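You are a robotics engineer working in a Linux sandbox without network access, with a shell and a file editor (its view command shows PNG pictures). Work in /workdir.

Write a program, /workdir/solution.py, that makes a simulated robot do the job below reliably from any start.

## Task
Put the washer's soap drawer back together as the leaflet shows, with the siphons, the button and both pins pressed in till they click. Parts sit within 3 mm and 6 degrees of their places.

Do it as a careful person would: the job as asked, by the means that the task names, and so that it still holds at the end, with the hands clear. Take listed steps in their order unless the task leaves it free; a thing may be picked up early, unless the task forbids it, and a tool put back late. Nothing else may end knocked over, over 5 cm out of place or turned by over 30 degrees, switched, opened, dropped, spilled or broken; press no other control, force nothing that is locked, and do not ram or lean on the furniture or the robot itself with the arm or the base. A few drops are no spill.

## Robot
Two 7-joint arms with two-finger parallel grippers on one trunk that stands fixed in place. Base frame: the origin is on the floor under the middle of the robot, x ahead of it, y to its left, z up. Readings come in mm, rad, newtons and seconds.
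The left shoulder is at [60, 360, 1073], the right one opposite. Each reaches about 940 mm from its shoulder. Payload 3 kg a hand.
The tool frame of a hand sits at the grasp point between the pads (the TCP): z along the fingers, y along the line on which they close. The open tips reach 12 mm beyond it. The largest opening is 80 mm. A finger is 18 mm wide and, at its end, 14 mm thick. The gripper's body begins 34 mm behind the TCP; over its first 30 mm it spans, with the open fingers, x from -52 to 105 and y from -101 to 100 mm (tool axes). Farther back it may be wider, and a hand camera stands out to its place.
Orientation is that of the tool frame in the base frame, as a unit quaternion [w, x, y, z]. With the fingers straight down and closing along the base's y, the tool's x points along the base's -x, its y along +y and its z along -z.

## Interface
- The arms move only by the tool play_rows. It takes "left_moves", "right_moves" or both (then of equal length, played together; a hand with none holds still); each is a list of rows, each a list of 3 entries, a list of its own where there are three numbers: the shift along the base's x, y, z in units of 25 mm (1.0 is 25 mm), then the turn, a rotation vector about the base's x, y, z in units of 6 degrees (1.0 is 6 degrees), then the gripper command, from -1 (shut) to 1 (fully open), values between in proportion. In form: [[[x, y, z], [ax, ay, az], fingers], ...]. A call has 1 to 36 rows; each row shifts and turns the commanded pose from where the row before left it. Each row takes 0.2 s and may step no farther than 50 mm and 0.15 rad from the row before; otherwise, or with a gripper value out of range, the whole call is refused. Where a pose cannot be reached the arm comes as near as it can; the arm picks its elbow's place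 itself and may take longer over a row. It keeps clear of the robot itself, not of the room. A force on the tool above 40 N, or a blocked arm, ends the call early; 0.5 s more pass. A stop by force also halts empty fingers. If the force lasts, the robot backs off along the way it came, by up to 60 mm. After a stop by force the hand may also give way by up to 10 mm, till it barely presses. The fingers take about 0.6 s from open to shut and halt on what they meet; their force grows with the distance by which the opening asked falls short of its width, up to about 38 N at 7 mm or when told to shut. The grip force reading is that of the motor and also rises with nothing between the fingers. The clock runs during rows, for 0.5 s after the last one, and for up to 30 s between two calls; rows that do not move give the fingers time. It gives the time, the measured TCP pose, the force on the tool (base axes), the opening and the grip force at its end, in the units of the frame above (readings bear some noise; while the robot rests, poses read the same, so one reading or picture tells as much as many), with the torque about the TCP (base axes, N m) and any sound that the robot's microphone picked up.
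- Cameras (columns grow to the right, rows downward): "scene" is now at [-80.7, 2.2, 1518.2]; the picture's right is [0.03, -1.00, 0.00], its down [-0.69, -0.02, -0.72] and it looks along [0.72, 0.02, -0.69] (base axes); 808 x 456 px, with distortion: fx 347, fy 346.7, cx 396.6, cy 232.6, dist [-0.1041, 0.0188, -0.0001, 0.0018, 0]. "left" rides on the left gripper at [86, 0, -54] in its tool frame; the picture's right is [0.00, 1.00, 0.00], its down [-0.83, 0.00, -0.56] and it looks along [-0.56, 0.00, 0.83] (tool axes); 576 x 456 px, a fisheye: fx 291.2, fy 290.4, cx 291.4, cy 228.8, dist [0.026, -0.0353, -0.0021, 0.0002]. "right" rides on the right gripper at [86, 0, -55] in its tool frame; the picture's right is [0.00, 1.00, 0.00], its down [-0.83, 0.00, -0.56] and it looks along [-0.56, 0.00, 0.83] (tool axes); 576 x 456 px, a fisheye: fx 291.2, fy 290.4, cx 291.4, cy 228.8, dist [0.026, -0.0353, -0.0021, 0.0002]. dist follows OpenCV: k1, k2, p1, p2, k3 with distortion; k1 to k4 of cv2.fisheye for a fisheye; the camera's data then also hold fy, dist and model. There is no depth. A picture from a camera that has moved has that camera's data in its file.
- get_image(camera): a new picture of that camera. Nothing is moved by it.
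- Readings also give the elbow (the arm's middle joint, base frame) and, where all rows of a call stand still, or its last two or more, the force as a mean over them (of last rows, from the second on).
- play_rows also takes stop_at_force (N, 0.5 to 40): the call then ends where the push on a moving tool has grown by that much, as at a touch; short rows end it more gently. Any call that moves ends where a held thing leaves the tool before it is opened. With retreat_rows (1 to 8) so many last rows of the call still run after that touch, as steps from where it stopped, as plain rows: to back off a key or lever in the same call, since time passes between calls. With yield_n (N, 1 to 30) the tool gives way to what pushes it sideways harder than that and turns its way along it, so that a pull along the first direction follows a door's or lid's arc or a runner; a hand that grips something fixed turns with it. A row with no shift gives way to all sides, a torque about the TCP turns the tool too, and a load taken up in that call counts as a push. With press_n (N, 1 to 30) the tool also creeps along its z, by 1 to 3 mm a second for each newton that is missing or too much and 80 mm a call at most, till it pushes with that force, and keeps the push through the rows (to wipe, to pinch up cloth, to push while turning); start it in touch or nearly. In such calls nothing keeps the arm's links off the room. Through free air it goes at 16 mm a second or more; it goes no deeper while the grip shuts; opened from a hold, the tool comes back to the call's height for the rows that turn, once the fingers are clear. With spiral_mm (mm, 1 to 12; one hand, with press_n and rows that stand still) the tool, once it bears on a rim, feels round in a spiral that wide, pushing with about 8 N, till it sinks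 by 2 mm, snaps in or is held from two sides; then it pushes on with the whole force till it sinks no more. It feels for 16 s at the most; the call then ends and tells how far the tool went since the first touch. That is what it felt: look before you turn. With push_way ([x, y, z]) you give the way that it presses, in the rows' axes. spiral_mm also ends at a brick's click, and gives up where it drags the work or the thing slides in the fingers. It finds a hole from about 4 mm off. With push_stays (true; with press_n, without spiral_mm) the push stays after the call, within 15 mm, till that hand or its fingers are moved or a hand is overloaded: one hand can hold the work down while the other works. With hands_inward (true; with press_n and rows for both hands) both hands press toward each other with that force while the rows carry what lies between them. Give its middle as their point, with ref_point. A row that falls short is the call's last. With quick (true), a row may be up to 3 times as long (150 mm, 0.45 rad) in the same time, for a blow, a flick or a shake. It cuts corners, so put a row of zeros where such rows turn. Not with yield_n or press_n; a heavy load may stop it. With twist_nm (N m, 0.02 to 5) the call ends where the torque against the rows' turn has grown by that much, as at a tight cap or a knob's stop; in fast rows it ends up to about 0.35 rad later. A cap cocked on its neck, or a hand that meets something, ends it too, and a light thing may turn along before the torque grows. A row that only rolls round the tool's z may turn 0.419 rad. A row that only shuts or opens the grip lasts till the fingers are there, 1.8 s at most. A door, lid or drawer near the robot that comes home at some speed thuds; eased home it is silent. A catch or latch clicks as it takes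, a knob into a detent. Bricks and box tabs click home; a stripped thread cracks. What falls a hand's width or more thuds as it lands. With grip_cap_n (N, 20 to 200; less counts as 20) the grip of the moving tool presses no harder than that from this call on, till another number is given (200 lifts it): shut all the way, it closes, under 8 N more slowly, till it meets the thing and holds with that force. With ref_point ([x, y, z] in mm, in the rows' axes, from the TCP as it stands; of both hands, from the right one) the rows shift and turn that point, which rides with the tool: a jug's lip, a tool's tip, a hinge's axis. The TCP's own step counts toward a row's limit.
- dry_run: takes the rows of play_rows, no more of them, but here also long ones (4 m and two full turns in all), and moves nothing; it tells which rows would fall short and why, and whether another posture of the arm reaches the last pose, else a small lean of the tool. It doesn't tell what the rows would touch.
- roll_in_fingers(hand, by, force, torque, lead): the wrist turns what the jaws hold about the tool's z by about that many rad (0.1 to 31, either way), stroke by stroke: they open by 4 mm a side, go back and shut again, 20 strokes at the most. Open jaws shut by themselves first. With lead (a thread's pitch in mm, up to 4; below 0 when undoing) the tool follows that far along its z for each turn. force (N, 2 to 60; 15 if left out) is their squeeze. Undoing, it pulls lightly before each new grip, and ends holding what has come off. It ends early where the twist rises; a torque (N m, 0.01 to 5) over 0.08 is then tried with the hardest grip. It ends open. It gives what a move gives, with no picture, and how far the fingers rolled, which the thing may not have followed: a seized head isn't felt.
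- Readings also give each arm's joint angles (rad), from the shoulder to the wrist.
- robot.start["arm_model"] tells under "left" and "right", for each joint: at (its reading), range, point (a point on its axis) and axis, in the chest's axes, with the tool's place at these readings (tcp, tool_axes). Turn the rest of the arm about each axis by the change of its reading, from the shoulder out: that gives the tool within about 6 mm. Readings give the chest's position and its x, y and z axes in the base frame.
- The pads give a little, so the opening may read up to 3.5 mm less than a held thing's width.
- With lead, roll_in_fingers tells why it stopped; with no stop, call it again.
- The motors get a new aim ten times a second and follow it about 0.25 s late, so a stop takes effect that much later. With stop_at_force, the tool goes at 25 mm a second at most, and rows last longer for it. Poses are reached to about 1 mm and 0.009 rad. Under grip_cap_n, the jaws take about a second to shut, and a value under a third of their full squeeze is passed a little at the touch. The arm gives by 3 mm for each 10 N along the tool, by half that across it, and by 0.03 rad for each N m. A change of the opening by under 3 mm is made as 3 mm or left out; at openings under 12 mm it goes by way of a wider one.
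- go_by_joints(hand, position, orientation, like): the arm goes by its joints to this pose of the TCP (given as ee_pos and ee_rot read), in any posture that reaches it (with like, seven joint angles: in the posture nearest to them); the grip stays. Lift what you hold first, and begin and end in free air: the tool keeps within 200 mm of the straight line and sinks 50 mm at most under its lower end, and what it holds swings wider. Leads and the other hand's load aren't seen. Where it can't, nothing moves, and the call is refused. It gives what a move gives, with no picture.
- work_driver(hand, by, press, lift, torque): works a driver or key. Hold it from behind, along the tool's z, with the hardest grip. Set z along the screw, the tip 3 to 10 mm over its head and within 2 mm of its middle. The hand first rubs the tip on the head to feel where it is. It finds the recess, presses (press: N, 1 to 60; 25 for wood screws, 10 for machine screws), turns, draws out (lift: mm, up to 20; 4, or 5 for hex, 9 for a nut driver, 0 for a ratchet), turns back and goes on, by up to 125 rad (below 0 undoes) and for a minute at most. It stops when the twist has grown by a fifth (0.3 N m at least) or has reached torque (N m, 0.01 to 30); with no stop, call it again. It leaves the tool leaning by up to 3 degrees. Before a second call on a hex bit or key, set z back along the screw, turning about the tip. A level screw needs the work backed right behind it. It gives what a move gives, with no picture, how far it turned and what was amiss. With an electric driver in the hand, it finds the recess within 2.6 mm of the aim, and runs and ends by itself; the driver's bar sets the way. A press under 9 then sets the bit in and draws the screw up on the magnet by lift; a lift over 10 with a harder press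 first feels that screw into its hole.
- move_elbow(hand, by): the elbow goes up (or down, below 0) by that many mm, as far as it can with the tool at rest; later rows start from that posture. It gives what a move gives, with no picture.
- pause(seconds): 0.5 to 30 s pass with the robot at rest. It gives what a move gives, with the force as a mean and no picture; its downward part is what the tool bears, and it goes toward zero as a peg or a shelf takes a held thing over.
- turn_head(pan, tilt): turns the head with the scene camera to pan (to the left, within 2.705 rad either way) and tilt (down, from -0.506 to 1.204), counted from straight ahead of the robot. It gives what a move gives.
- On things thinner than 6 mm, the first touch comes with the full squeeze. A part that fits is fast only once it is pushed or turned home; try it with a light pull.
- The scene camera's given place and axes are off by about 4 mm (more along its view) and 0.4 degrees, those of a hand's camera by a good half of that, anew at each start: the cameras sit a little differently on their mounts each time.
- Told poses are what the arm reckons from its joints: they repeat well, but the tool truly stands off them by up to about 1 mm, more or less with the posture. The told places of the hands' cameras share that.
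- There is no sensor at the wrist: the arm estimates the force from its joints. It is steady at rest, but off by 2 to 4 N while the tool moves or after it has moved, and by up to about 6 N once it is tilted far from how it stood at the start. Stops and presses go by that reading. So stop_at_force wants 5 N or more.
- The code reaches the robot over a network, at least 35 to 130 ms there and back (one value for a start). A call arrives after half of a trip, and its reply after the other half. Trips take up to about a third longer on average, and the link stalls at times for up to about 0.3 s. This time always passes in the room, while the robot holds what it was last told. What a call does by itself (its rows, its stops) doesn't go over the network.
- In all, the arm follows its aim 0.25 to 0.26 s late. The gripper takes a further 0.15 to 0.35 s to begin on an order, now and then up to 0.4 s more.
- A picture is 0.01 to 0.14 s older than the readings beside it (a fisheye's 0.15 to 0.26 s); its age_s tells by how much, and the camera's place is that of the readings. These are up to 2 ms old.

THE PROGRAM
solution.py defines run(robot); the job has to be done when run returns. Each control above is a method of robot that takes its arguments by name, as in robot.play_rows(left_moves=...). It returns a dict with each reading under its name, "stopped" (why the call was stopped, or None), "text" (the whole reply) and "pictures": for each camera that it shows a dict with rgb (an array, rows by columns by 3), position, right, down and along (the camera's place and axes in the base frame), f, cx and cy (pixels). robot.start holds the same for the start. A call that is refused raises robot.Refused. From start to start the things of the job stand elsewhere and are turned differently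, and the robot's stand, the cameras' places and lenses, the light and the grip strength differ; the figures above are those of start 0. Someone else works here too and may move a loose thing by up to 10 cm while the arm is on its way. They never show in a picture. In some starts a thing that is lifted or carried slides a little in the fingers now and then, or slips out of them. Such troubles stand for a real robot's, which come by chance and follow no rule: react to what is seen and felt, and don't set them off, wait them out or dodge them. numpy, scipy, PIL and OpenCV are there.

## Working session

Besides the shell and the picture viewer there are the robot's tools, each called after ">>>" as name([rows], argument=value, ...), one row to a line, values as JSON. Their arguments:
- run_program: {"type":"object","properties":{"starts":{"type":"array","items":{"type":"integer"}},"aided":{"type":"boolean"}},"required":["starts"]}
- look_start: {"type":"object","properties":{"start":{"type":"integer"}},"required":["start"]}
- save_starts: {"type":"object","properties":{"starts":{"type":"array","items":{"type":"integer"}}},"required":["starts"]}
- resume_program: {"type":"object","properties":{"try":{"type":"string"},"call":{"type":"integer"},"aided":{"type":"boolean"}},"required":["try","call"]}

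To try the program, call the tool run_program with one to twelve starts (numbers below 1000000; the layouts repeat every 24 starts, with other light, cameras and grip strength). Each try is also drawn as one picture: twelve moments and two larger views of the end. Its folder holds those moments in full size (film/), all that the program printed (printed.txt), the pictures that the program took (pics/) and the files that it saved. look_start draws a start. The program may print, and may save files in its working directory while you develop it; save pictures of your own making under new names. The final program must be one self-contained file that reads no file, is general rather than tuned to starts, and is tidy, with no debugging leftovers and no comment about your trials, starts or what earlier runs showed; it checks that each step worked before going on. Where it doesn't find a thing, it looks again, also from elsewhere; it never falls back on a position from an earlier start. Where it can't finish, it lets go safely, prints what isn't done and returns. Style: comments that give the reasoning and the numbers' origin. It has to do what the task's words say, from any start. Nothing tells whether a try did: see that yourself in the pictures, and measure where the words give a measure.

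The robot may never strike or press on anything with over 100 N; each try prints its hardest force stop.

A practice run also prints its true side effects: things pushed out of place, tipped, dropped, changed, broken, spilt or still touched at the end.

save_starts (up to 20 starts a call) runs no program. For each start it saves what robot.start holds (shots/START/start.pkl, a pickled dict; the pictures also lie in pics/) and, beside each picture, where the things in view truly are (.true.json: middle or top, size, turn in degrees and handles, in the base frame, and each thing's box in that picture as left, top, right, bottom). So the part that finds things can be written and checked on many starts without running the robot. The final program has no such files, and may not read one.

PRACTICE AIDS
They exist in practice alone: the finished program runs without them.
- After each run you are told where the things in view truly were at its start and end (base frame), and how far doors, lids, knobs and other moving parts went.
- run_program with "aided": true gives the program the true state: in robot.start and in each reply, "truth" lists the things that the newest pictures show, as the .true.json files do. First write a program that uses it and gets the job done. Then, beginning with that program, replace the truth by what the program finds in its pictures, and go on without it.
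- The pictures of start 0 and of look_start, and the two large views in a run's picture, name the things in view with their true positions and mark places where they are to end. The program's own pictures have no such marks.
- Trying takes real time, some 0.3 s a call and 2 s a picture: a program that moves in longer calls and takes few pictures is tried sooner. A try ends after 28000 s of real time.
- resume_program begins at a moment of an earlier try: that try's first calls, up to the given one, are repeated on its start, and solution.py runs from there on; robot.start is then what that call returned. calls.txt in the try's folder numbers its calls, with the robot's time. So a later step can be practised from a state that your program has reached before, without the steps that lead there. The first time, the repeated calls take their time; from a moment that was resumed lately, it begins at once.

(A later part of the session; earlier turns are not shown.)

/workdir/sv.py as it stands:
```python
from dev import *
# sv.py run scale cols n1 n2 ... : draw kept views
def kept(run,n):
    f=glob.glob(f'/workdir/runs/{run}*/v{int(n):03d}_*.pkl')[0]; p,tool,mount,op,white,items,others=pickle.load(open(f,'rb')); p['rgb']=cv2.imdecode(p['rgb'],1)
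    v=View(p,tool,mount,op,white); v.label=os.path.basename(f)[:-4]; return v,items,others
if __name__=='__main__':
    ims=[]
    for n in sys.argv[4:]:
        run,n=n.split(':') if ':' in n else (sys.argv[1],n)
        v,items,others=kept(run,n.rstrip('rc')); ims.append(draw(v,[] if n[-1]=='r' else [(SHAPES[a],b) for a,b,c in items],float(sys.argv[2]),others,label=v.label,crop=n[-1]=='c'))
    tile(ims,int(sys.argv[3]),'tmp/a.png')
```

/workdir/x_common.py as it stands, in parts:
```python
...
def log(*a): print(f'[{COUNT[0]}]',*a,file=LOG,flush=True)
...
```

```bash
cd /workdir; for s in 8 20 3; do echo "=== $s"; sed -n '/checkpoint front/,$p' runs/020_start$s/log.txt | cut -c1-210; done
```

```text
=== 8
[238] == checkpoint front
[240] locate front v062 0.95/278 [ 0.3 -0.4 -0.1  0.   0.  -0.1]
[244] grasp front 7.4 8
[247] locate body v063 0.82/130 [-0.7  0.7 -1.2  0.   0.  -0.1]
[247] load front v064 0.98/284 [-0.3  0.   0.1 -0.1  0.3  0.1] 7.4
[249] locate body v065 0.74/163 [0.2 5.1 3.8 0.  0.  0.1]
[249] load front v066 0.95/284 [-0.3  0.   0.2 -0.1  0.2  0.1] 7.4
[249] miss [ 5.2  0.9 -4.6 -0.  -0.   0. ]
[251] locate body v067 0.51/253 [9.6 1.9 4.9 0.  0.  0. ]
[251] load front v068 0.95/284 [-0.3  0.   0.2 -0.1  0.3  0.2] 7.4
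[253] locate body v069 0.51/245 [4.7 0.6 5.2 0.  0.  0.1]
[253] load front v070 0.98/284 [-0.3  0.   0.1 -0.1  0.3  0.2] 7.4
[253] miss [ 0.6  5.   0.3 -0.1 -0.1 -0.1]
[256] down [-1.  -0.1 53.6  0.   0.   0.1] F [-0.2  0.4 -0.1] 7.4
[259] down [-0.4  0.3 -1.4  0.   0.   0.1] F [-0.1 -0.7  0.5] 7.4
[262] SEATED front v071 0.97/252 [ 0.2  0.4 -0.4  0.2  0.1 -0.1] true [array([121.7,   0.6,  35. ])]
[262] == checkpoint first pin
[264] travel left 804 1.8 0.3 [ 0.3  1.3  0.9  1.1 -0.9  1.2 -1.9]
[265] locate first pin v072 0.72/61 [ 0.   0.  -1.   0.6 -0.   0. ]
[269] grasp first pin 4.8 6.0
[271] travel left 773 1.0 0.3 [-0.3  1.3  1.   1.8 -0.6  0.3 -0.9]
[272] load first pin v073 0.50/8 [ 0.6 -0.   0.4  0.   0.6 -0. ] 4.8
[274] meet [-0.5 -0.4  0.  -0.1 -0.1 -0.2]
[275] grasp first pin 14.4 16.0
[275] forces [-0.7 -1.2 -0.7] [-1.6 -0.2  0.1]
[278] travel left 873 0.9 0.3 [-2.6  0.9  2.2  2.6 -0.7  1.3  0.1]
[280] locate body v074 0.96/109 [-14.5  -7.3  -1.1   0.    0.   -0.3]
[280] load first pin v075 0.82/38 [-0.  -0.  -0.4  0.   0.   0. ] 14.4
[282] locate body v076 1.00/77 [-1.2 -1.   0.1  0.   0.   0.1]
[282] load first pin v077 0.92/39 [ 0.   0.  -0.5 -0.   0.  -0. ] 14.4
[284] down [ 0.4 -0.1 23.2 -0.   0.1  0.3] F [ 0.2 -0.9  0.9] 14.4
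[287]    >> stopped in row 5 (right hand): felt
[287] down [ 0.3  0.2  5.3 -0.   0.1  0.3] F [ 0.4 -0.6  0.6] 14.4
[288]    >> heard: thud, thud
[288]    TRUTH moved soap drawer body [596. 128. 772.] -> [594. 126. 786.] -174.0 7
[288]    TRUTH moved strainer [688. 166. 776.] -> [686. 163. 778.] -174.0 7
[288]    TRUTH moved gel gate [621. 158. 777.] -> [620. 157. 787.] -174.0 7
[288]    TRUTH moved prewash divider [562. 152. 777.] -> [561. 151. 794.] -174.0 7
[288]    TRUTH moved softener cup [636.  93. 766.] -> [633.  91. 776.] 6.0 7
[288]    TRUTH moved bleach cup [568.  86. 766.] -> [565.  84. 784.] 6.0 7
[288]    TRUTH moved cup cover [602.  89. 804.] -> [603.  87. 817.] 6.0 7
[288]    TRUTH moved drawer front [465. 103. 775.] -> [285. 194.  30.] -13.0 88
[288]    TRUTH moved softener siphon [636.  93. 781.] -> [635.  91. 791.] -177.0 7
[288]    TRUTH moved bleach siphon [568.  86. 781.] -> [566.  84. 799.] -174.0 7
[289]    TRUTH moved drawer front [285. 194.  30.] -> [283. 208.  30.] -78.0 65
[289] locate body v078 0.18/102 [-5.8 -5.1  0.1  0.   0.   2.5]
[290]    TRUTH moved soap drawer body [594. 126. 786.] -> [546. 112. 850.] 179.0 45
[290]    TRUTH moved strainer [686. 163. 778.] -> [616. 138. 784.] 179.0 45
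[290]    TRUTH moved gel gate [620. 157. 787.] -> [569. 139. 831.] 179.0 45
[290]    TRUTH moved prewash divider [561. 151. 794.] -> [526. 141. 873.] 179.0 45
[290]    TRUTH moved softener cup [633.  91. 776.] -> [569.  72. 822.] -1.0 45
[290]    TRUTH moved bleach cup [565.  84. 784.] -> [521.  74. 870.] -1.0 45
[290]    TRUTH moved cup cover [603.  87. 817.] -> [572.  75. 873.] -1.0 45
[290]    TRUTH moved drawer front [283. 208.  30.] -> [283. 198.  25.] 97.0 117
[290]    TRUTH moved softener siphon [635.  91. 791.] -> [580.  73. 833.] 176.0 45
[290]    TRUTH moved bleach siphon [567.  84. 799.] -> [532.  75. 881.] 178.0 45
[290]    TRUTH moved release button [702.  99. 795.] -> [636.  74. 796.] 91.0 45
[292]    TRUTH moved soap drawer body [546. 112. 850.] -> [534. 102. 920.] 171.0 52
[292]    TRUTH moved strainer [616. 138. 784.] -> [596. 120. 843.] 171.0 52
[292]    TRUTH moved gel gate [569. 139. 831.] -> [555. 127. 896.] 171.0 52
[292]    TRUTH moved prewash divider [526. 141. 873.] -> [517. 133. 942.] 171.0 52
[292]    TRUTH moved softener cup [569.  72. 822.] -> [553.  58. 893.] -9.0 52
[292]    TRUTH moved bleach cup [521.  74. 870.] -> [511.  66. 946.] -9.0 52
[292]    TRUTH moved cup cover [572.  75. 873.] -> [562.  66. 943.] -9.0 52
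[292]    TRUTH moved softener siphon [580.  73. 833.] -> [565.  60. 903.] 167.0 52
[292]    TRUTH moved bleach siphon [532.  75. 881.] -> [523.  68. 955.] 170.0 52
[292]    TRUTH moved release button [636.  74. 796.] -> [616.  56. 859.] 90.0 52
[293] again body 0.1245485540371975 [[  0.1   1.    0.  557.5]
 [ -1.    0.1   0.  110.8]
 [  0.    0.    1.  740.6]
 [  0.    0.    0.    1. ]]
[293] TROUBLE the body was not where it had been
[294]    TRUTH moved soap drawer body [534. 102. 920.] -> [586. 112. 792.] 179.0 10
[294]    TRUTH moved strainer [596. 120. 843.] -> [682. 137. 779.] 179.0 10
[294]    TRUTH moved gel gate [555. 127. 896.] -> [616. 139. 792.] 179.0 10
[294]    TRUTH moved prewash divider [517. 133. 942.] -> [557. 141. 801.] 179.0 10
[294]    TRUTH moved softener cup [553.  58. 893.] -> [620.  72. 780.] -1.0 10
[294]    TRUTH moved bleach cup [511.  66. 946.] -> [553.  74. 791.] -1.0 10
[294]    TRUTH moved cup cover [562.  66. 943.] -> [593.  73. 823.] -2.0 10
[294]    TRUTH moved softener siphon [565.  60. 903.] -> [622.  72. 794.] 176.0 10
[294]    TRUTH moved bleach siphon [523.  68. 955.] -> [555.  74. 806.] 178.0 10
[294]    TRUTH moved release button [616.  56. 859.] -> [690.  71. 796.] 86.0 10
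[295] locate body v079 0.10/139 [26.3 -5.  -0.1  0.   0.   1.7]
[296]    TRUTH moved soap drawer body [586. 112. 792.] -> [564. 111. 772.] 177.0 0
[296]    TRUTH moved strainer [682. 137. 779.] -> [661. 133. 776.] 177.0 0
[296]    TRUTH moved gel gate [616. 139. 792.] -> [594. 137. 777.] 177.0 0
[296]    TRUTH moved prewash divider [557. 141. 802.] -> [534. 140. 777.] 177.0 0
[296]    TRUTH moved softener cup [620.  72. 780.] -> [597.  69. 766.] -3.0 0
[296]    TRUTH moved bleach cup [553.  74. 791.] -> [530.  74. 766.] -3.0 0
[296]    TRUTH moved cup cover [593.  73. 823.] -> [563.  72. 804.] -3.0 0
[296]    TRUTH moved softener siphon [622.  72. 795.] -> [597.  69. 781.] 175.0 0
[296]    TRUTH moved bleach siphon [555.  74. 806.] -> [530.  74. 781.] 177.0 0
[296]    TRUTH moved release button [690.  71. 796.] -> [664.  67. 794.] 84.0 0
[299] again body 0.7551507590033014 [[ -1.   -0.1   0.  567.2]
 [  0.1  -1.    0.  109.4]
 [  0.    0.    1.  739.5]
 [  0.    0.    0.    1. ]]
[299] TROUBLE the body was not where it had been
[301] locate body v080 1.00/88 [ 0.3 -0.5 -1.   0.   0.   0. ]
[301] load first pin v081 0.53/38 [ 0.   0.   2.2  0.  -0.   0. ] 14.4
[303] locate body v082 1.00/106 [-0.6 -0.2 -1.9  0.   0.   0.1]
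[303] load first pin v083 0.55/38 [ 0.  -0.   2.2  0.  -0.   0. ] 14.4
[305] down [-0.1  0.2 23.  -0.  -0.2 -0.2] F [ 0.9  0.  -1. ] 14.4
[307]    >> stopped in row 3 (right hand): felt
[307] down [-0.  -0.7 14.3  0.  -0.  -0.2] F [-0.2 -0.9 -0.4] 14.4
[309] locate body v084 0.82/119 [ 0.6 -0.8 -1.1  0.   0.   0. ]
[309] load first pin v085 0.51/39 [-0.  -0.   2.1  0.   0.  -0. ] 14.4
[311] down [-0.  -0.7 23.   0.   0.   0.4] F [-2.   0.  -0.2] 14.4
[313]    >> stopped in row 3 (right hand): felt
[313] down [-1.2 -1.1 13.1  0.   0.   0.4] F [-0.1 -1.1  1.1] 14.4
[315] locate body v086 1.00/110 [-1.  -0.3 -1.2  0.   0.  -0.1]
[315] load first pin v087 0.58/38 [0. 0. 2. 0. 0. 0.] 14.4
[317] down [-0.  -0.4 22.9  0.   0.  -0.3] F [ 1.4 -0.3  0.4] 14.4
[319]    >> stopped in row 3 (right hand): felt
[319] down [-0.6 -0.6 13.2  0.   0.  -0.3] F [-0.5 -1.8  1.3] 14.4
[321] locate body v088 1.00/108 [-0.4 -0.4 -1.7  0.   0.   0.1]
[321] load first pin v089 0.67/39 [ 0.   0.   2.1  0.   0.  -0. ] 14.4
[323] down [ 0.   0.7 23.   0.   0.   0.3] F [ 0.5 -0.4  1.6] 14.4
[325]    >> stopped in row 3 (right hand): felt
[325] down [-0.9  0.2 13.7 -0.1  0.   0.3] F [-0.7 -0.6  0.7] 14.4
[326] TROUBLE the first pin does not go into its place
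[326] , in install
    self.step(name)
    ~~~~~~~~~^^^^^^
  File "solution.py", line 1320, in step
    self.seat(holder)
    ~~~~~~~~~^^^^^^^^
  File "solution.py", line 1308, in seat
    raise Trouble(f'the {name} does not go into its place')
<run_path>.Trouble: the first pin does not go into its place

=== 20
[284] == checkpoint front
[286] locate front v068 0.95/287 [ 0.   0.9 -0.   0.   0.  -0.4]
[290] grasp front 7.5 8
[293] locate body v069 0.93/140 [ 1.   0.6 -1.3  0.   0.   0.4]
[293] load front v070 0.95/299 [-1.1  0.1 -0.2  0.8  0.3  0.3] 7.5
[295] locate body v071 0.94/151 [-0.1  0.7 -1.9  0.   0.  -0.1]
[295] load front v072 0.92/299 [-1.1  0.1 -0.2  0.8  0.2  0.3] 7.5
[297] down [-0.3  0.5 52.7 -0.4 -0.1  0.1] F [-0.4 -1.5 -2.4] 7.5
[300]    >> stopped in row 5 (left hand): felt
[300] down [ 0.6  0.3  2.3 -0.3  0.3 -0. ] F [ 1.8 -1.  -0.2] 7.5
[303] SEATED front v073 0.76/275 [-0.5 -1.1  0.2 -0.4 -0.2 -0. ] true [array([121. ,  -0.9,  35. ])]
[303] == checkpoint first pin
[305] unwind right [-2.6  0.9  2.2  2.6 -0.7  1.3  0.1]
[306] unwound right [-0.4 -0.5  0.   2.6  0.   1.  -0.5]
[308] locate first pin v074 0.95/55 [-0.   1.3  0.   0.2 -0.   0. ]
[312] grasp first pin 4.7 6.0
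[314] travel right 774 0.9 0.3 [-0.4  0.9  1.   2.3  0.5  0.  -1.8]
[315] load first pin v075 0.67/9 [ 1.  -0.   0.3  0.  -0.1  0. ] 4.7
[317] meet [-0.3  0.7  0.5  0.3  0.2  0.2]
[318] grasp first pin 14.6 16.0
[318] forces [ 0.5 -2.4 -2. ] [ 1.7  1.4 -1.3]
[321] travel right 862 1.1 0.2 [-2.6  0.9  2.2  2.6 -0.7  1.3  0.1]
[323] locate body v076 1.00/79 [-1.1 -0.1 -0.9  0.   0.  -0.3]
[323] load first pin v077 0.81/42 [ 0.   0.  -0.7  0.   0.   0. ] 14.6
[325] locate body v078 1.00/76 [ 0.4 -0.2 -0.9  0.   0.  -0. ]
[325] load first pin v079 0.93/42 [-0.   0.  -0.7  0.  -0.   0. ] 14.6
[327] down [-0.1 -0.2 23.1 -0.3  0.3  0.4] F [-1.  -0.4 -3. ] 14.6
[330]    >> heard: snap
[330] down [-0.2  0.3  2.  -0.4  0.3  0.3] F [-0.6  0.3  7.2] 14.6
[338]    >> stopped in row 3 (left hand): the force on the tool passed its limit at 41 N (the readings are from after the stop); the commanded pose is now the measured one
[338] pressed [-0.9 -0.2  3.3]
[340]    TRUTH moved soap drawer body [676. 107. 772.] -> [675. 111. 786.] 81.0 7
[340]    TRUTH moved strainer [688.   8. 776.] -> [687.  12. 779.] 81.0 7
[340]    TRUTH moved gel gate [699.  74. 777.] -> [698.  77. 788.] 81.0 7
[340]    TRUTH moved prewash divider [709. 134. 777.] -> [707. 136. 795.] 81.0 8
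[340]    TRUTH moved softener cup [631.  77. 766.] -> [630.  82. 776.] 81.0 7
[340]    TRUTH moved bleach cup [643. 146. 766.] -> [642. 150. 785.] -99.0 7
[340]    TRUTH moved cup cover [637. 111. 804.] -> [635. 111. 818.] 80.0 7
[340]    TRUTH moved drawer front [695. 222. 775.] -> [694. 225. 804.] 81.0 6
[340]    TRUTH moved softener siphon [631.  77. 781.] -> [630.  80. 791.] -86.0 7
[340]    TRUTH moved bleach siphon [643. 146. 781.] -> [642. 148. 800.] -107.0 7
[341] locate body v080 0.21/101 [ 2.1 -5.2  0.1  0.   0.  -2.8]
[342]    TRUTH moved soap drawer body [675. 110. 787.] -> [674. 158. 851.] 73.0 45
[342]    TRUTH moved strainer [687.  11. 779.] -> [680.  84. 784.] 73.0 45
[342]    TRUTH moved gel gate [698.  77. 788.] -> [694. 129. 832.] 73.0 45
[342]    TRUTH moved prewash divider [708. 136. 795.] -> [707. 170. 873.] 73.0 45
[342]    TRUTH moved softener cup [630.  82. 776.] -> [628. 146. 824.] 73.0 45
[342]    TRUTH moved bleach cup [642. 150. 785.] -> [643. 193. 871.] -107.0 45
[342]    TRUTH moved cup cover [635. 111. 818.] -> [632. 143. 875.] 72.0 45
[342]    TRUTH moved drawer front [694. 225. 804.] -> [698. 236. 935.] 73.0 44
[342]    TRUTH moved softener siphon [630.  80. 791.] -> [626. 136. 835.] -89.0 45
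[342]    TRUTH moved bleach siphon [642. 148. 800.] -> [641. 182. 882.] -118.0 45
[342]    TRUTH moved release button [619.  14. 795.] -> [612.  82. 797.] 158.0 45
[344]    TRUTH moved soap drawer body [674. 158. 851.] -> [666. 161. 926.] 67.0 46
[344]    TRUTH moved strainer [680.  84. 784.] -> [667.  89. 857.] 67.0 46
[344]    TRUTH moved gel gate [694. 129. 832.] -> [685. 132. 905.] 67.0 46
[344]    TRUTH moved prewash divider [707. 170. 873.] -> [701. 171. 947.] 67.0 46
[344]    TRUTH moved softener cup [628. 146. 824.] -> [619. 152. 902.] 67.0 46
[344]    TRUTH moved bleach cup [643. 193. 871.] -> [638. 196. 950.] -113.0 46
[344]    TRUTH moved cup cover [632. 143. 875.] -> [625. 147. 952.] 67.0 46
[344]    TRUTH moved drawer front [698. 236. 935.] -> [ 698.  236. 1011.] 68.0 45
[344]    TRUTH moved softener siphon [627. 136. 835.] -> [618. 141. 912.] -94.0 46
[344]    TRUTH moved bleach siphon [641. 182. 882.] -> [637. 185. 960.] -123.0 46
[344]    TRUTH moved release button [612.  82. 797.] -> [599.  89. 874.] 156.0 46
[345] again body 0.10171235035021696 [[ -0.4   0.9   0.  555.7]
 [ -0.9  -0.4   0.  113. ]
 [  0.    0.    1.  739.9]
 [  0.    0.    0.    1. ]]
[345] TROUBLE the body was not where it had been
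[346]    TRUTH moved soap drawer body [666. 161. 926.] -> [672. 116. 793.] 80.0 10
[346]    TRUTH moved strainer [667.  89. 857.] -> [682.  17. 779.] 80.0 10
[346]    TRUTH moved gel gate [685. 132. 905.] -> [694.  81. 792.] 80.0 10
[346]    TRUTH moved prewash divider [701. 171. 947.] -> [704. 140. 803.] 80.0 10
[346]    TRUTH moved softener cup [619. 152. 902.] -> [627.  89. 780.] 80.0 10
[346]    TRUTH moved bleach cup [638. 196. 950.] -> [639. 154. 792.] -100.0 10
[346]    TRUTH moved cup cover [625. 147. 952.] -> [632. 115. 824.] 79.0 10
[346]    TRUTH moved drawer front [ 698.  236. 1011.] -> [693. 228. 816.] 80.0 10
[346]    TRUTH moved softener siphon [618. 141. 912.] -> [626.  86. 795.] -87.0 10
[346]    TRUTH moved bleach siphon [637. 185. 960.] -> [639. 152. 807.] -108.0 10
[346]    TRUTH moved release button [599.  89. 874.] -> [615.  20. 796.] 157.0 10
[347] locate body v081 0.14/109 [ 6.4 -3.5 -0.1  0.   0.  -5.5]
[348]    >> heard: pop
[348]    TRUTH moved soap drawer body [672. 116. 793.] -> [673. 129. 772.] 78.0 0
[348]    TRUTH moved strainer [682.  17. 779.] -> [681.  29. 776.] 78.0 0
[348]    TRUTH moved gel gate [694.  81. 792.] -> [695.  95. 777.] 78.0 0
[348]    TRUTH moved prewash divider [704. 140. 803.] -> [706. 154. 777.] 78.0 0
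[348]    TRUTH moved softener cup [627.  89. 780.] -> [627. 101. 766.] 78.0 0
[348]    TRUTH moved bleach cup [639. 154. 792.] -> [641. 168. 766.] -102.0 0
[348]    TRUTH moved cup cover [632. 115. 824.] -> [634. 136. 804.] 78.0 0
[348]    TRUTH moved drawer front [693. 228. 816.] -> [698. 243. 794.] 78.0 3
[348]    TRUTH moved softener siphon [626.  86. 795.] -> [627. 101. 781.] -89.0 0
[348]    TRUTH moved bleach siphon [639. 152. 807.] -> [641. 168. 781.] -110.0 0
[348]    TRUTH moved release button [615.  20. 796.] -> [614.  36. 794.] 156.0 0
[351] again body 0.5314357215242788 [[  0.2  -1.    0.  672.7]
 [  1.    0.2   0.  133.7]
 [  0.    0.    1.  739.1]
 [  0.    0.    0.    1. ]]
[351] TROUBLE the body was not where it had been
[353] locate body v082 0.66/105 [-9.9 -0.7 -0.9  0.   0.   0.1]
[353] load first pin v083 0.66/41 [-0.  -0.   1.7  0.   0.  -0. ] 14.3
[354]    >> stopped in row 3 (left hand): felt
[354] TROUBLE the first pin met something above its place
[354] lf.seat(holder)
    ~~~~~~~~~^^^^^^^^
  File "solution.py", line 1302, in seat
    goal = self.line_up(arm, place, low)
  File "solution.py", line 1264, in line_up
    raise Trouble(f'the {arm.load.name} met something above its place')
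<run_path>.Trouble: the first pin met something above its place

=== 3
[268] == checkpoint front
[269] travel left 858 0.2 0.3 [ 0.4 -0.8 -0.8  2.6 -0.6  1.2  0. ]
[270] unwind right [-2.6  0.9  2.2  2.6 -0.7  1.3  0.1]
[271] unwound right [-0.4 -0.5  0.   2.6  0.   1.1 -0.4]
[273] locate front v066 0.97/287 [-0.4 -1.  -0.   0.   0.  -0. ]
[277] grasp front 7.5 8
[280] locate body v067 0.75/161 [0.9 3.3 2.3 0.  0.  1. ]
[280] load front v068 0.96/275 [-0.6  0.1  5.5  0.  -0.2  0.1] 7.2
[282] locate body v069 0.52/240 [ 8.2  2.   5.3  0.   0.  -0.2]
[282] load front v070 0.96/274 [-0.6  0.1  5.6  0.  -0.2  0.1] 7.2
[282] miss [ 1.6  7.6 -3.  -0.2  0.   0.5]
[284] locate body v071 0.53/236 [ 5.   1.6  4.8  0.   0.  -0.3]
[284] load front v072 0.95/274 [-0.5  0.1  5.5  0.  -0.3  0.1] 7.2
[284] miss [ 0.2  5.8  0.6 -0.2  0.1  0.3]
[286] locate body v073 0.53/156 [-0.2 -6.4  0.   0.   0.   0.5]
[286] load front v074 0.95/275 [-0.6  0.1  5.6  0.  -0.2  0.1] 7.2
[286] miss [-5.  -0.8  4.3  0.1 -0.1 -0.5]
[289] down [-0.2 -0.1 53.  -0.   0.   0. ] F [-0.8 -2.5 -0.5] 7.2
[292] down [-0.6 -0.1  0.   0.   0.1  0. ] F [-0.5 -1.5  2.2] 7.2
[295] SEATED front v075 0.99/255 [-0.2 -0.2 -0.5  0.1  0.2  0. ] true [array([121.4,   0.9,  35. ])]
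[295] == checkpoint first pin
[298] locate first pin v076 0.84/57 [-0.   0.9  0.1  1.1 -0.   0. ]
[302] grasp first pin 4.8 6.0
[305] load first pin v077 0.27/11 [-0.2 -0.  -0.   0.   0.3  0. ] 4.8
[307] meet [-1.1  0.3 -0.   0.1 -0.  -0.1]
[308] grasp first pin 14.5 16.0
[308] forces [-1.4  0.9  0.7] [-1.5 -0.6  2.2]
[313] locate body v078 0.79/110 [-14.5   0.5  -0.6   0.    0.   -0.6]
[313] load first pin v079 0.85/41 [-0.  -0.  -0.2  0.  -0.  -0. ] 14.5
[315] locate body v080 0.96/70 [ 4.  -0.5 -1.2  0.   0.  -0. ]
[315] load first pin v081 0.95/41 [-0.  -0.  -0.3 -0.   0.  -0. ] 14.5
[315] miss [ 4.3  0.5  0.1  0.2 -0.3  0. ]
[317] locate body v082 1.00/61 [-3.4  0.3 -1.   0.   0.   0.1]
[317] load first pin v083 0.95/41 [ 0.  -0.  -0.3  0.   0.   0. ] 14.5
[317] miss [-3.2 -0.4 -0.1  0.1 -0.2 -0. ]
[319] locate body v084 1.00/66 [-0.2 -0.5 -1.   0.   0.   0. ]
[319] load first pin v085 0.93/41 [ 0.   0.  -0.3  0.  -0.  -0. ] 14.5
[321] down [ 0.5  0.  23.  -0.1  0.3  0. ] F [-2.2 -0.7  0.6] 14.5
[324]    >> stopped in row 5 (right hand): felt
[324] down [-0.8  0.6  7.6 -0.1  0.3  0. ] F [-1.  -1.6  1.3] 14.5
[325]    TRUTH moved soap drawer body [692. 233. 772.] -> [689. 232. 786.] -173.0 7
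[325]    TRUTH moved gel gate [717. 264. 777.] -> [715. 263. 787.] -173.0 7
[325]    TRUTH moved prewash divider [657. 257. 777.] -> [656. 256. 794.] -173.0 8
[325]    TRUTH moved softener cup [733. 199. 766.] -> [729. 197. 775.] -173.0 7
[325]    TRUTH moved bleach cup [664. 190. 766.] -> [660. 188. 783.] -173.0 7
[325]    TRUTH moved cup cover [698. 194. 804.] -> [699. 193. 817.] 7.0 7
[325]    TRUTH moved drawer front [561. 214. 775.] -> [497. 204. 765.] 9.0 90
[325]    TRUTH moved softener siphon [733. 199. 781.] -> [730. 197. 790.] -154.0 7
[325]    TRUTH moved bleach siphon [664. 190. 781.] -> [662. 189. 798.] -175.0 7
[326] locate body v086 0.15/104 [-1.3 -5.5 -0.4  0.   0.   6.1]
[327]    TRUTH moved soap drawer body [689. 232. 785.] -> [637. 221. 849.] -177.0 46
[327]    TRUTH moved strainer [781. 270. 778.] -> [705. 252. 782.] -177.0 46
[327]    TRUTH moved gel gate [715. 263. 787.] -> [659. 250. 831.] -177.0 46
[327]    TRUTH moved prewash divider [656. 256. 794.] -> [617. 248. 874.] -177.0 46
[327]    TRUTH moved softener cup [729. 197. 775.] -> [661. 183. 819.] -177.0 46
[327]    TRUTH moved bleach cup [661. 188. 783.] -> [614. 180. 868.] -177.0 46
[327]    TRUTH moved cup cover [699. 193. 817.] -> [665. 184. 870.] 3.0 46
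[327]    TRUTH moved softener siphon [730. 197. 790.] -> [672. 184. 830.] -150.0 46
[327]    TRUTH moved bleach siphon [662. 189. 798.] -> [625. 181. 879.] -179.0 46
[327]    TRUTH moved release button [797. 205. 795.] -> [727. 188. 791.] 59.0 46
[329]    TRUTH moved soap drawer body [637. 221. 849.] -> [622. 208. 919.] 172.0 56
[329]    TRUTH moved strainer [705. 252. 782.] -> [679. 228. 839.] 172.0 56
[329]    TRUTH moved gel gate [659. 250. 831.] -> [642. 234. 894.] 172.0 56
[329]    TRUTH moved prewash divider [617. 248. 873.] -> [607. 239. 943.] 172.0 56
[329]    TRUTH moved softener cup [661. 183. 819.] -> [639. 166. 890.] 172.0 56
[329]    TRUTH moved bleach cup [614. 180. 868.] -> [600. 171. 946.] 172.0 56
[329]    TRUTH moved cup cover [665. 184. 870.] -> [651. 172. 940.] -8.0 56
[329]    TRUTH moved softener siphon [672. 185. 830.] -> [652. 168. 899.] -155.0 56
[329]    TRUTH moved bleach siphon [625. 181. 878.] -> [613. 172. 954.] 170.0 56
[329]    TRUTH moved release button [727. 188. 791.] -> [700. 164. 852.] 60.0 56
[330] again body 0.12254337081176425 [[  1.   0.   0. 720.]
 [ -0.   1.   0. 160.]
 [  0.   0.   1. 740.]
 [  0.   0.   0.   1.]]
[330] TROUBLE the body was not where it had been
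[331]    TRUTH moved soap drawer body [622. 208. 919.] -> [683. 226. 791.] -176.0 9
[331]    TRUTH moved strainer [679. 228. 839.] -> [777. 258. 779.] -176.0 9
[331]    TRUTH moved gel gate [642. 234. 894.] -> [711. 255. 791.] -176.0 9
[331]    TRUTH moved prewash divider [607. 239. 943.] -> [652. 251. 800.] -176.0 9
[331]    TRUTH moved softener cup [639. 166. 890.] -> [721. 190. 779.] -176.0 9
[331]    TRUTH moved bleach cup [600. 171. 946.] -> [654. 184. 790.] -176.0 9
[331]    TRUTH moved cup cover [651. 172. 940.] -> [693. 187. 822.] 3.0 9
[331]    TRUTH moved softener siphon [652. 168. 899.] -> [723. 190. 794.] -157.0 9
[331]    TRUTH moved bleach siphon [613. 172. 954.] -> [656. 184. 805.] -178.0 9
[331]    TRUTH moved release button [700. 164. 852.] -> [790. 193. 795.] 49.0 9
[332] locate body v087 0.12/122 [18.6 -8.  -0.1  0.   0.  -1.4]
[333]    TRUTH moved soap drawer body [683. 226. 791.] -> [645. 217. 846.] 178.0 44
[333]    TRUTH moved strainer [777. 258. 779.] -> [717. 242. 781.] 178.0 44
[333]    TRUTH moved gel gate [711. 255. 791.] -> [670. 244. 829.] 178.0 44
[333]    TRUTH moved prewash divider [652. 251. 800.] -> [627. 245. 871.] 178.0 44
[333]    TRUTH moved softener cup [721. 190. 779.] -> [666. 178. 816.] 178.0 44
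[333]    TRUTH moved bleach cup [654. 184. 790.] -> [617. 179. 864.] 178.0 44
[333]    TRUTH moved cup cover [693. 187. 822.] -> [668. 177. 867.] -2.0 44
[333]    TRUTH moved softener siphon [723. 190. 794.] -> [676. 178. 827.] -156.0 44
[333]    TRUTH moved bleach siphon [656. 184. 805.] -> [628. 178. 875.] 176.0 44
[333]    TRUTH moved release button [790. 193. 795.] -> [732. 175. 790.] 53.0 44
[335]    TRUTH moved soap drawer body [645. 217. 846.] -> [611. 211. 914.] 172.0 62
[335]    TRUTH moved strainer [717. 242. 781.] -> [661. 231. 829.] 172.0 62
[335]    TRUTH moved gel gate [670. 244. 829.] -> [630. 236. 889.] 172.0 62
[335]    TRUTH moved prewash divider [627. 245. 871.] -> [601. 240. 941.] 172.0 62
[335]    TRUTH moved softener cup [666. 178. 816.] -> [622. 170. 881.] 172.0 62
[335]    TRUTH moved bleach cup [617. 179. 864.] -> [590. 174. 941.] 172.0 62
[335]    TRUTH moved cup cover [668. 177. 867.] -> [640. 172. 929.] -9.0 62
[335]    TRUTH moved softener siphon [676. 178. 827.] -> [636. 170. 888.] -150.0 62
[335]    TRUTH moved bleach siphon [628. 178. 875.] -> [603. 174. 948.] 169.0 62
[335]    TRUTH moved release button [732. 175. 790.] -> [678. 165. 836.] 62.0 62
[336] again body 0.14871595480965077 [[ -1.   -0.1   0.  687.9]
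 [  0.1  -1.    0.  166.5]
 [  0.    0.    1.  740.2]
 [  0.    0.    0.    1. ]]
[336] TROUBLE the body was not where it had been
[337]    TRUTH moved soap drawer body [611. 211. 913.] -> [668. 236. 772.] -169.0 0
[337]    TRUTH moved strainer [661. 231. 829.] -> [758. 280. 776.] -169.0 0
[337]    TRUTH moved gel gate [630. 236. 889.] -> [692. 268. 777.] -169.0 0
[337]    TRUTH moved prewash divider [601. 240. 941.] -> [633. 257. 777.] -169.0 0
[337]    TRUTH moved softener cup [622. 170. 881.] -> [711. 204. 766.] -169.0 0
[337]    TRUTH moved bleach cup [590. 174. 941.] -> [644. 191. 766.] -169.0 0
[337]    TRUTH moved cup cover [640. 172. 929.] -> [677. 198. 804.] 10.0 0
[337]    TRUTH moved softener siphon [636. 170. 888.] -> [711. 204. 781.] -150.0 0
[337]    TRUTH moved bleach siphon [603. 174. 948.] -> [644. 191. 781.] -171.0 0
[337]    TRUTH moved release button [678. 165. 836.] -> [776. 217. 794.] 56.0 0
[338] locate body v088 0.60/127 [-7.7 -7.9 -0.7  0.   0.   3.4]
[338] load first pin v089 0.58/38 [ 0.   0.   3.7 -0.   0.   0. ] 14.4
[340] locate body v090 0.92/73 [-0.6 -0.1 -0.2  0.   0.   0.2]
[340] load first pin v091 0.68/38 [ 0.   0.   3.8 -0.   0.  -0. ] 14.4
[342] down [-0.2  0.4 23.2  0.1 -0.1  0. ] F [-1.2 -2.7  1.3] 14.4
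[344]    >> stopped in row 3 (right hand): felt
[344] down [-1.   0.7 14.8  0.1 -0.1  0. ] F [-0.5 -2.1  0.8] 14.4
[346] locate body v092 0.81/78 [-0.6 -0.3 -0.7  0.   0.  -0.1]
[346] load first pin v093 0.57/40 [ 0.   0.   4.3 -0.   0.  -0. ] 14.4
[348] down [-0.3 -0.4 22.8 -0.4  0.2 -0.1] F [-1.  -0.8  1.7] 14.4
[350]    >> stopped in row 3 (right hand): felt
[350] down [-0.1  0.4 12.5 -0.3  0.3 -0.1] F [-1.4 -1.8  0.5] 14.4
[352] locate body v094 0.93/67 [-0.6 -0.1 -0.7  0.   0.  -0.1]
[352] load first pin v095 0.57/37 [ 0.   0.   3.3  0.   0.  -0. ] 14.4
[352] miss [-1.3  0.4  2.1  0.3 -0.3  0.2]
[354] locate body v096 0.91/75 [-0.7 -0.1 -0.6  0.   0.   0.2]
[354] load first pin v097 0.55/38 [ 0.   0.   3.1 -0.   0.   0. ] 14.4
[356] down [-0.1  0.1 23.3 -0.2  0.2 -0. ] F [-0.7 -1.7  1.1] 14.4
[359] down [-2.8  0.   7.9 -0.5 -0.   0.1] F [ 1.9 -2.4 12.7] 14.4
[361] locate body v098 0.94/67 [-0.6  0.2 -0.6  0.   0.  -0.1]
[361] load first pin v099 0.50/42 [-0.  -0.   1.4  0.   0.  -0. ] 14.4
[361] miss [-0.8 -0.4  2.6  0.2 -0.2  0.1]
[363] locate body v100 0.73/86 [-6.3  0.3 -1.1  0.   0.  -0.2]
[363] load first pin v101 0.67/42 [-0.  -0.   1.4  0.  -0.  -0. ] 14.4
[363] miss [-5.5  0.1  0.4 -0.2  0.1  0.4]
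[365] locate body v102 0.94/71 [-0.7 -0.3 -0.6  0.   0.   0.2]
[365] load first pin v103 0.62/42 [ 0.   0.   1.4  0.  -0.   0. ] 14.4
[367] down [-0.5 -0.3 22.9  0.1 -0.1 -0.1] F [-2.2 -2.8  0.2] 14.4
[370] down [-2.2 -0.4  5.8  0.  -0.2 -0.1] F [ 0.5 -3.5 10.2] 14.5
[371] TROUBLE the first pin does not go into its place
[371] , in install
    self.step(name)
    ~~~~~~~~~^^^^^^
  File "solution.py", line 1320, in step
    self.seat(holder)
    ~~~~~~~~~^^^^^^^^
  File "solution.py", line 1308, in seat
    raise Trouble(f'the {name} does not go into its place')
<run_path>.Trouble: the first pin does not go into its place
```

View /workdir/runs/020_start8/film.png

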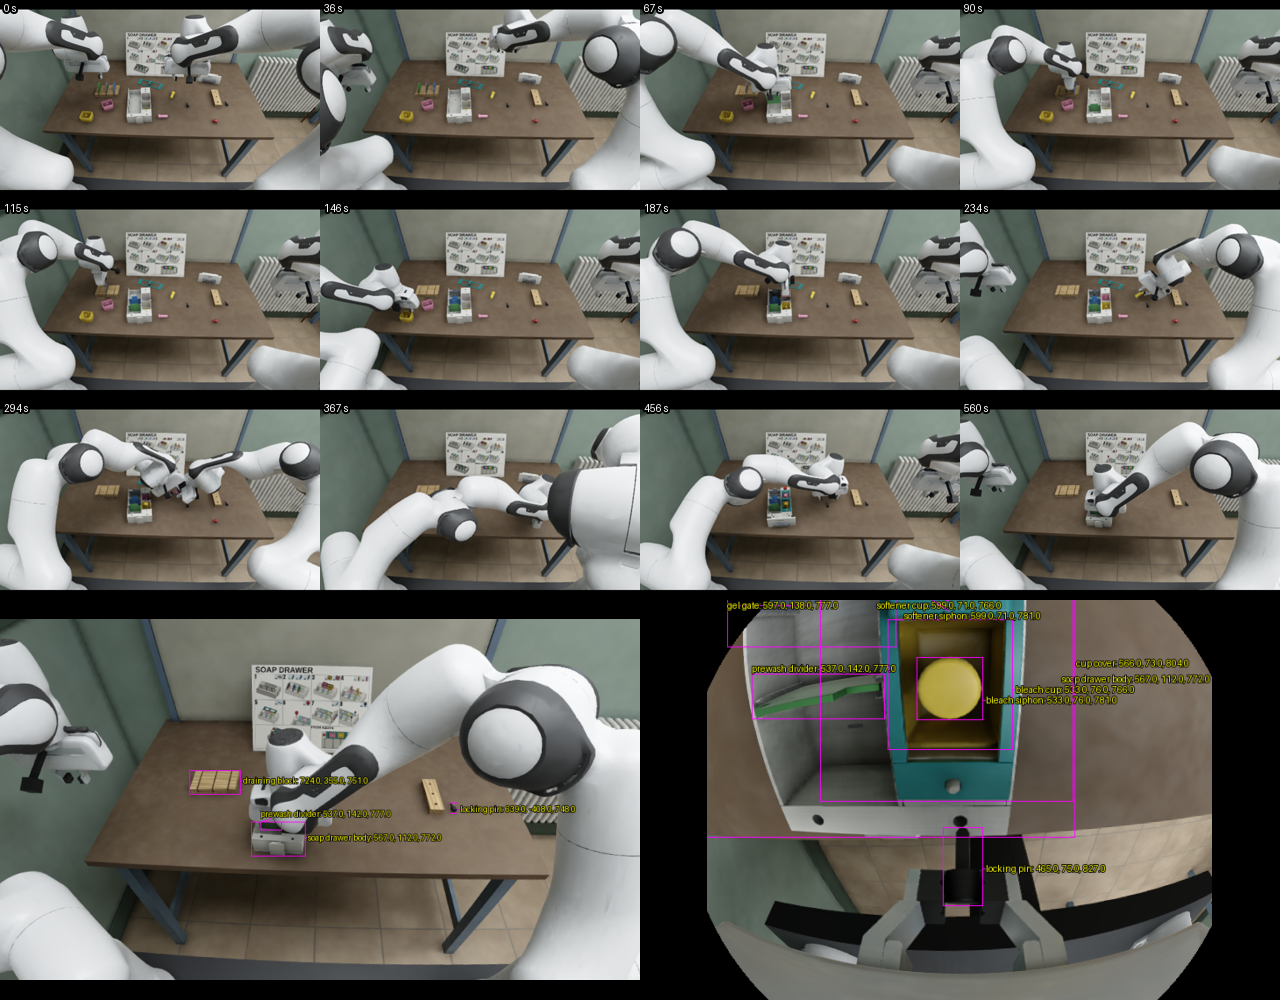

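```bash
cd /workdir; python sv.py 020_start8 1.1 3 63 65 67 74 76 020_start3:80
```

```text
(no output)
```

View /workdir/tmp/a.png

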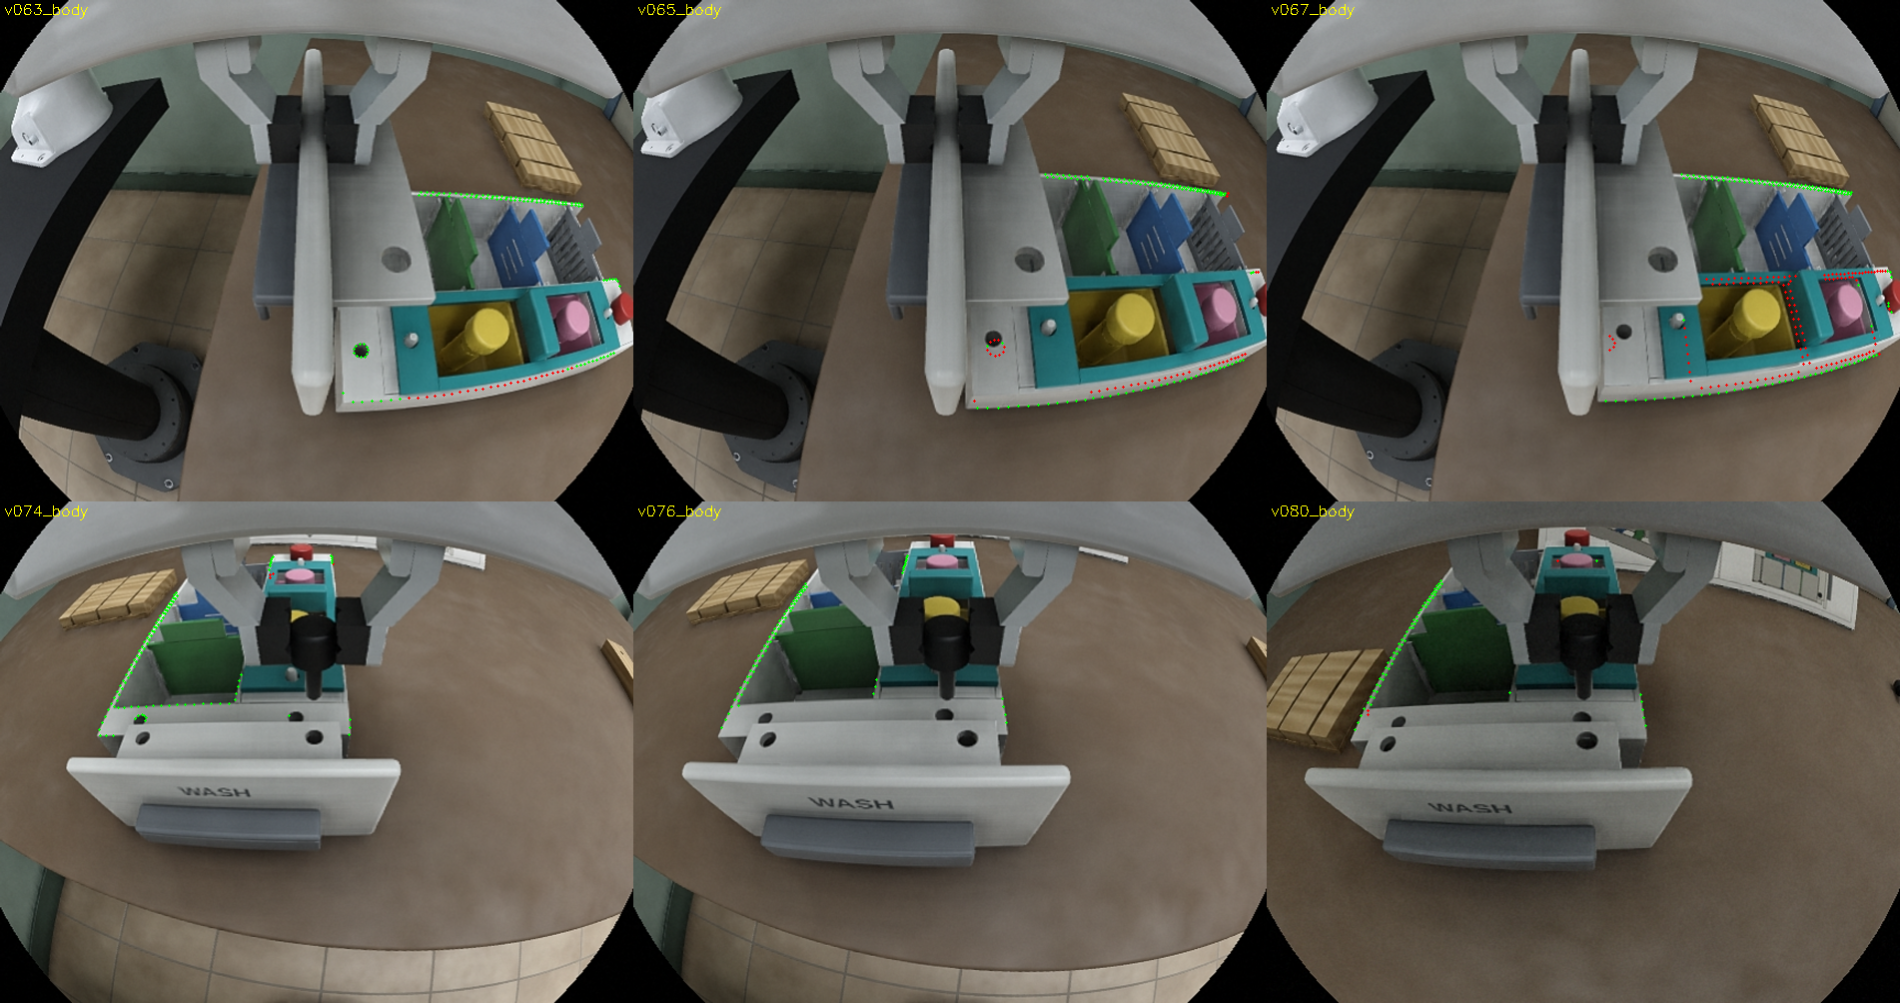

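```bash
cd /workdir; for d in runs/01[2-9]* runs/020*; do [ -f $d/log.txt ] || continue; python - "$d" <<'E'
import sys,re
d=sys.argv[1]; L=open(d+'/log.txt').read().split('\n'); out=[]; last={}
for l in L:
    m=re.match(r'\[(\d+)\] load (.*) v\d+ ([\d.]+)/(\d+) \[(.*)\]',l)
    if m:
        v=[float(x) for x in m.group(5).split()]
        if max(abs(v[0]),abs(v[2]))>2.5 or abs(v[4])>3:
            if m.group(2) not in last: out.append(f'{m.group(2)}@{m.group(1)}:{m.group(3)} x{v[0]} z{v[2]} p{v[4]}'); last[m.group(2)]=1
    if 'slipped' in l and 'raise' not in l: out.append('SLIP '+l[-50:])
    if 'again' in l: out.append(l[:30])
cp=[l for l in L if 'checkpoint' in l]
print(d[5:],cp[-1][-22:] if cp else '',out[:5])
E
done
```

```text
012_start11  == checkpoint divider []
013_start20 checkpoint(job,'body') []
013_start35 52] == checkpoint gate ['divider@40:0.94 x-0.3 z7.3 p2.0']
013_start8 job,n); job.install(n) ['strainer@64:0.81 x-1.6 z4.7 p1.4', 'bleach siphon@116:0.81 x0.7 z1.3 p6.9', 'softener siphon@155:0.61 x-0.1 z1.6 p-3.6']
014_start20  []
014_start3  []
014_start8  []
015_start20 job,n); job.install(n) ['bleach siphon@151:0.73 x0.0 z3.2 p-0.6', 'softener siphon@205:0.43 x0.0 z5.1 p-0.1']
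015_start3 job,n); job.install(n) ['softener cup@118:0.71 x-1.3 z-2.7 p-1.6']
015_start8 job,n); job.install(n) ['gate@46:0.98 x0.1 z8.6 p0.6']
016_start8  []
017_start8  []
018_start20 job,n); job.install(n) []
018_start3 job,n); job.install(n) ['softener siphon@199:0.73 x-0.1 z2.6 p-3.7']
018_start8 job,n); job.install(n) ['divider@29:0.97 x-1.1 z3.7 p2.1', 'gate@48:0.98 x-1.0 z4.7 p0.9', 'strainer@67:0.89 x-1.3 z4.3 p0.6', 'softener siphon@163:0.74 x-0.1 z1.1 p-3.2']
019_start11 68] == checkpoint dump ['gate@61:0.98 x-0.6 z3.9 p0.9', 'bleach siphon@137:0.88 x-0.2 z1.8 p7.4', 'softener siphon@196:0.94 x-1.2 z0.2 p3.7', 'SLIP _path>.Lost: the button slipped out of the fingers']
019_start20 = checkpoint first pin ['[290] again front 0.8019014148', 'front@299:0.67 x-1.4 z3.3 p0.8', 'first pin@321:1.00 x0.9 z1.7 p12.3']
019_start3 eckpoint bleach siphon ['softener cup@118:0.87 x-3.5 z0.9 p0.8', 'bleach siphon@148:0.68 x-0.3 z3.0 p-10.2']
019_start8 kpoint softener siphon ['bleach siphon@126:0.86 x-0.8 z2.6 p6.7', 'softener siphon@222:0.60 x0.1 z2.3 p-5.1']
020_start10 = checkpoint first pin ['[323] again body 0.21568959851', '[329] again body 0.44897671328']
020_start20 = checkpoint first pin ['[345] again body 0.10171235035', '[351] again body 0.53143572152']
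020_start3 = checkpoint first pin ['divider@42:0.99 x-0.7 z7.5 p1.9', 'strainer@80:0.97 x-0.7 z4.6 p-0.0', '[238] again button 0.740593841', 'front@280:0.96 x-0.6 z5.5 p-0.2', '[330] again body 0.12254337081']
020_start8 = checkpoint first pin ['divider@29:0.97 x-0.5 z6.8 p1.6', 'bleach siphon@124:0.96 x-0.2 z2.4 p7.0', 'button@213:0.73 x2.9 z2.3 p5.4', '[293] again body 0.12454855403', '[299] again body 0.75515075900']
```

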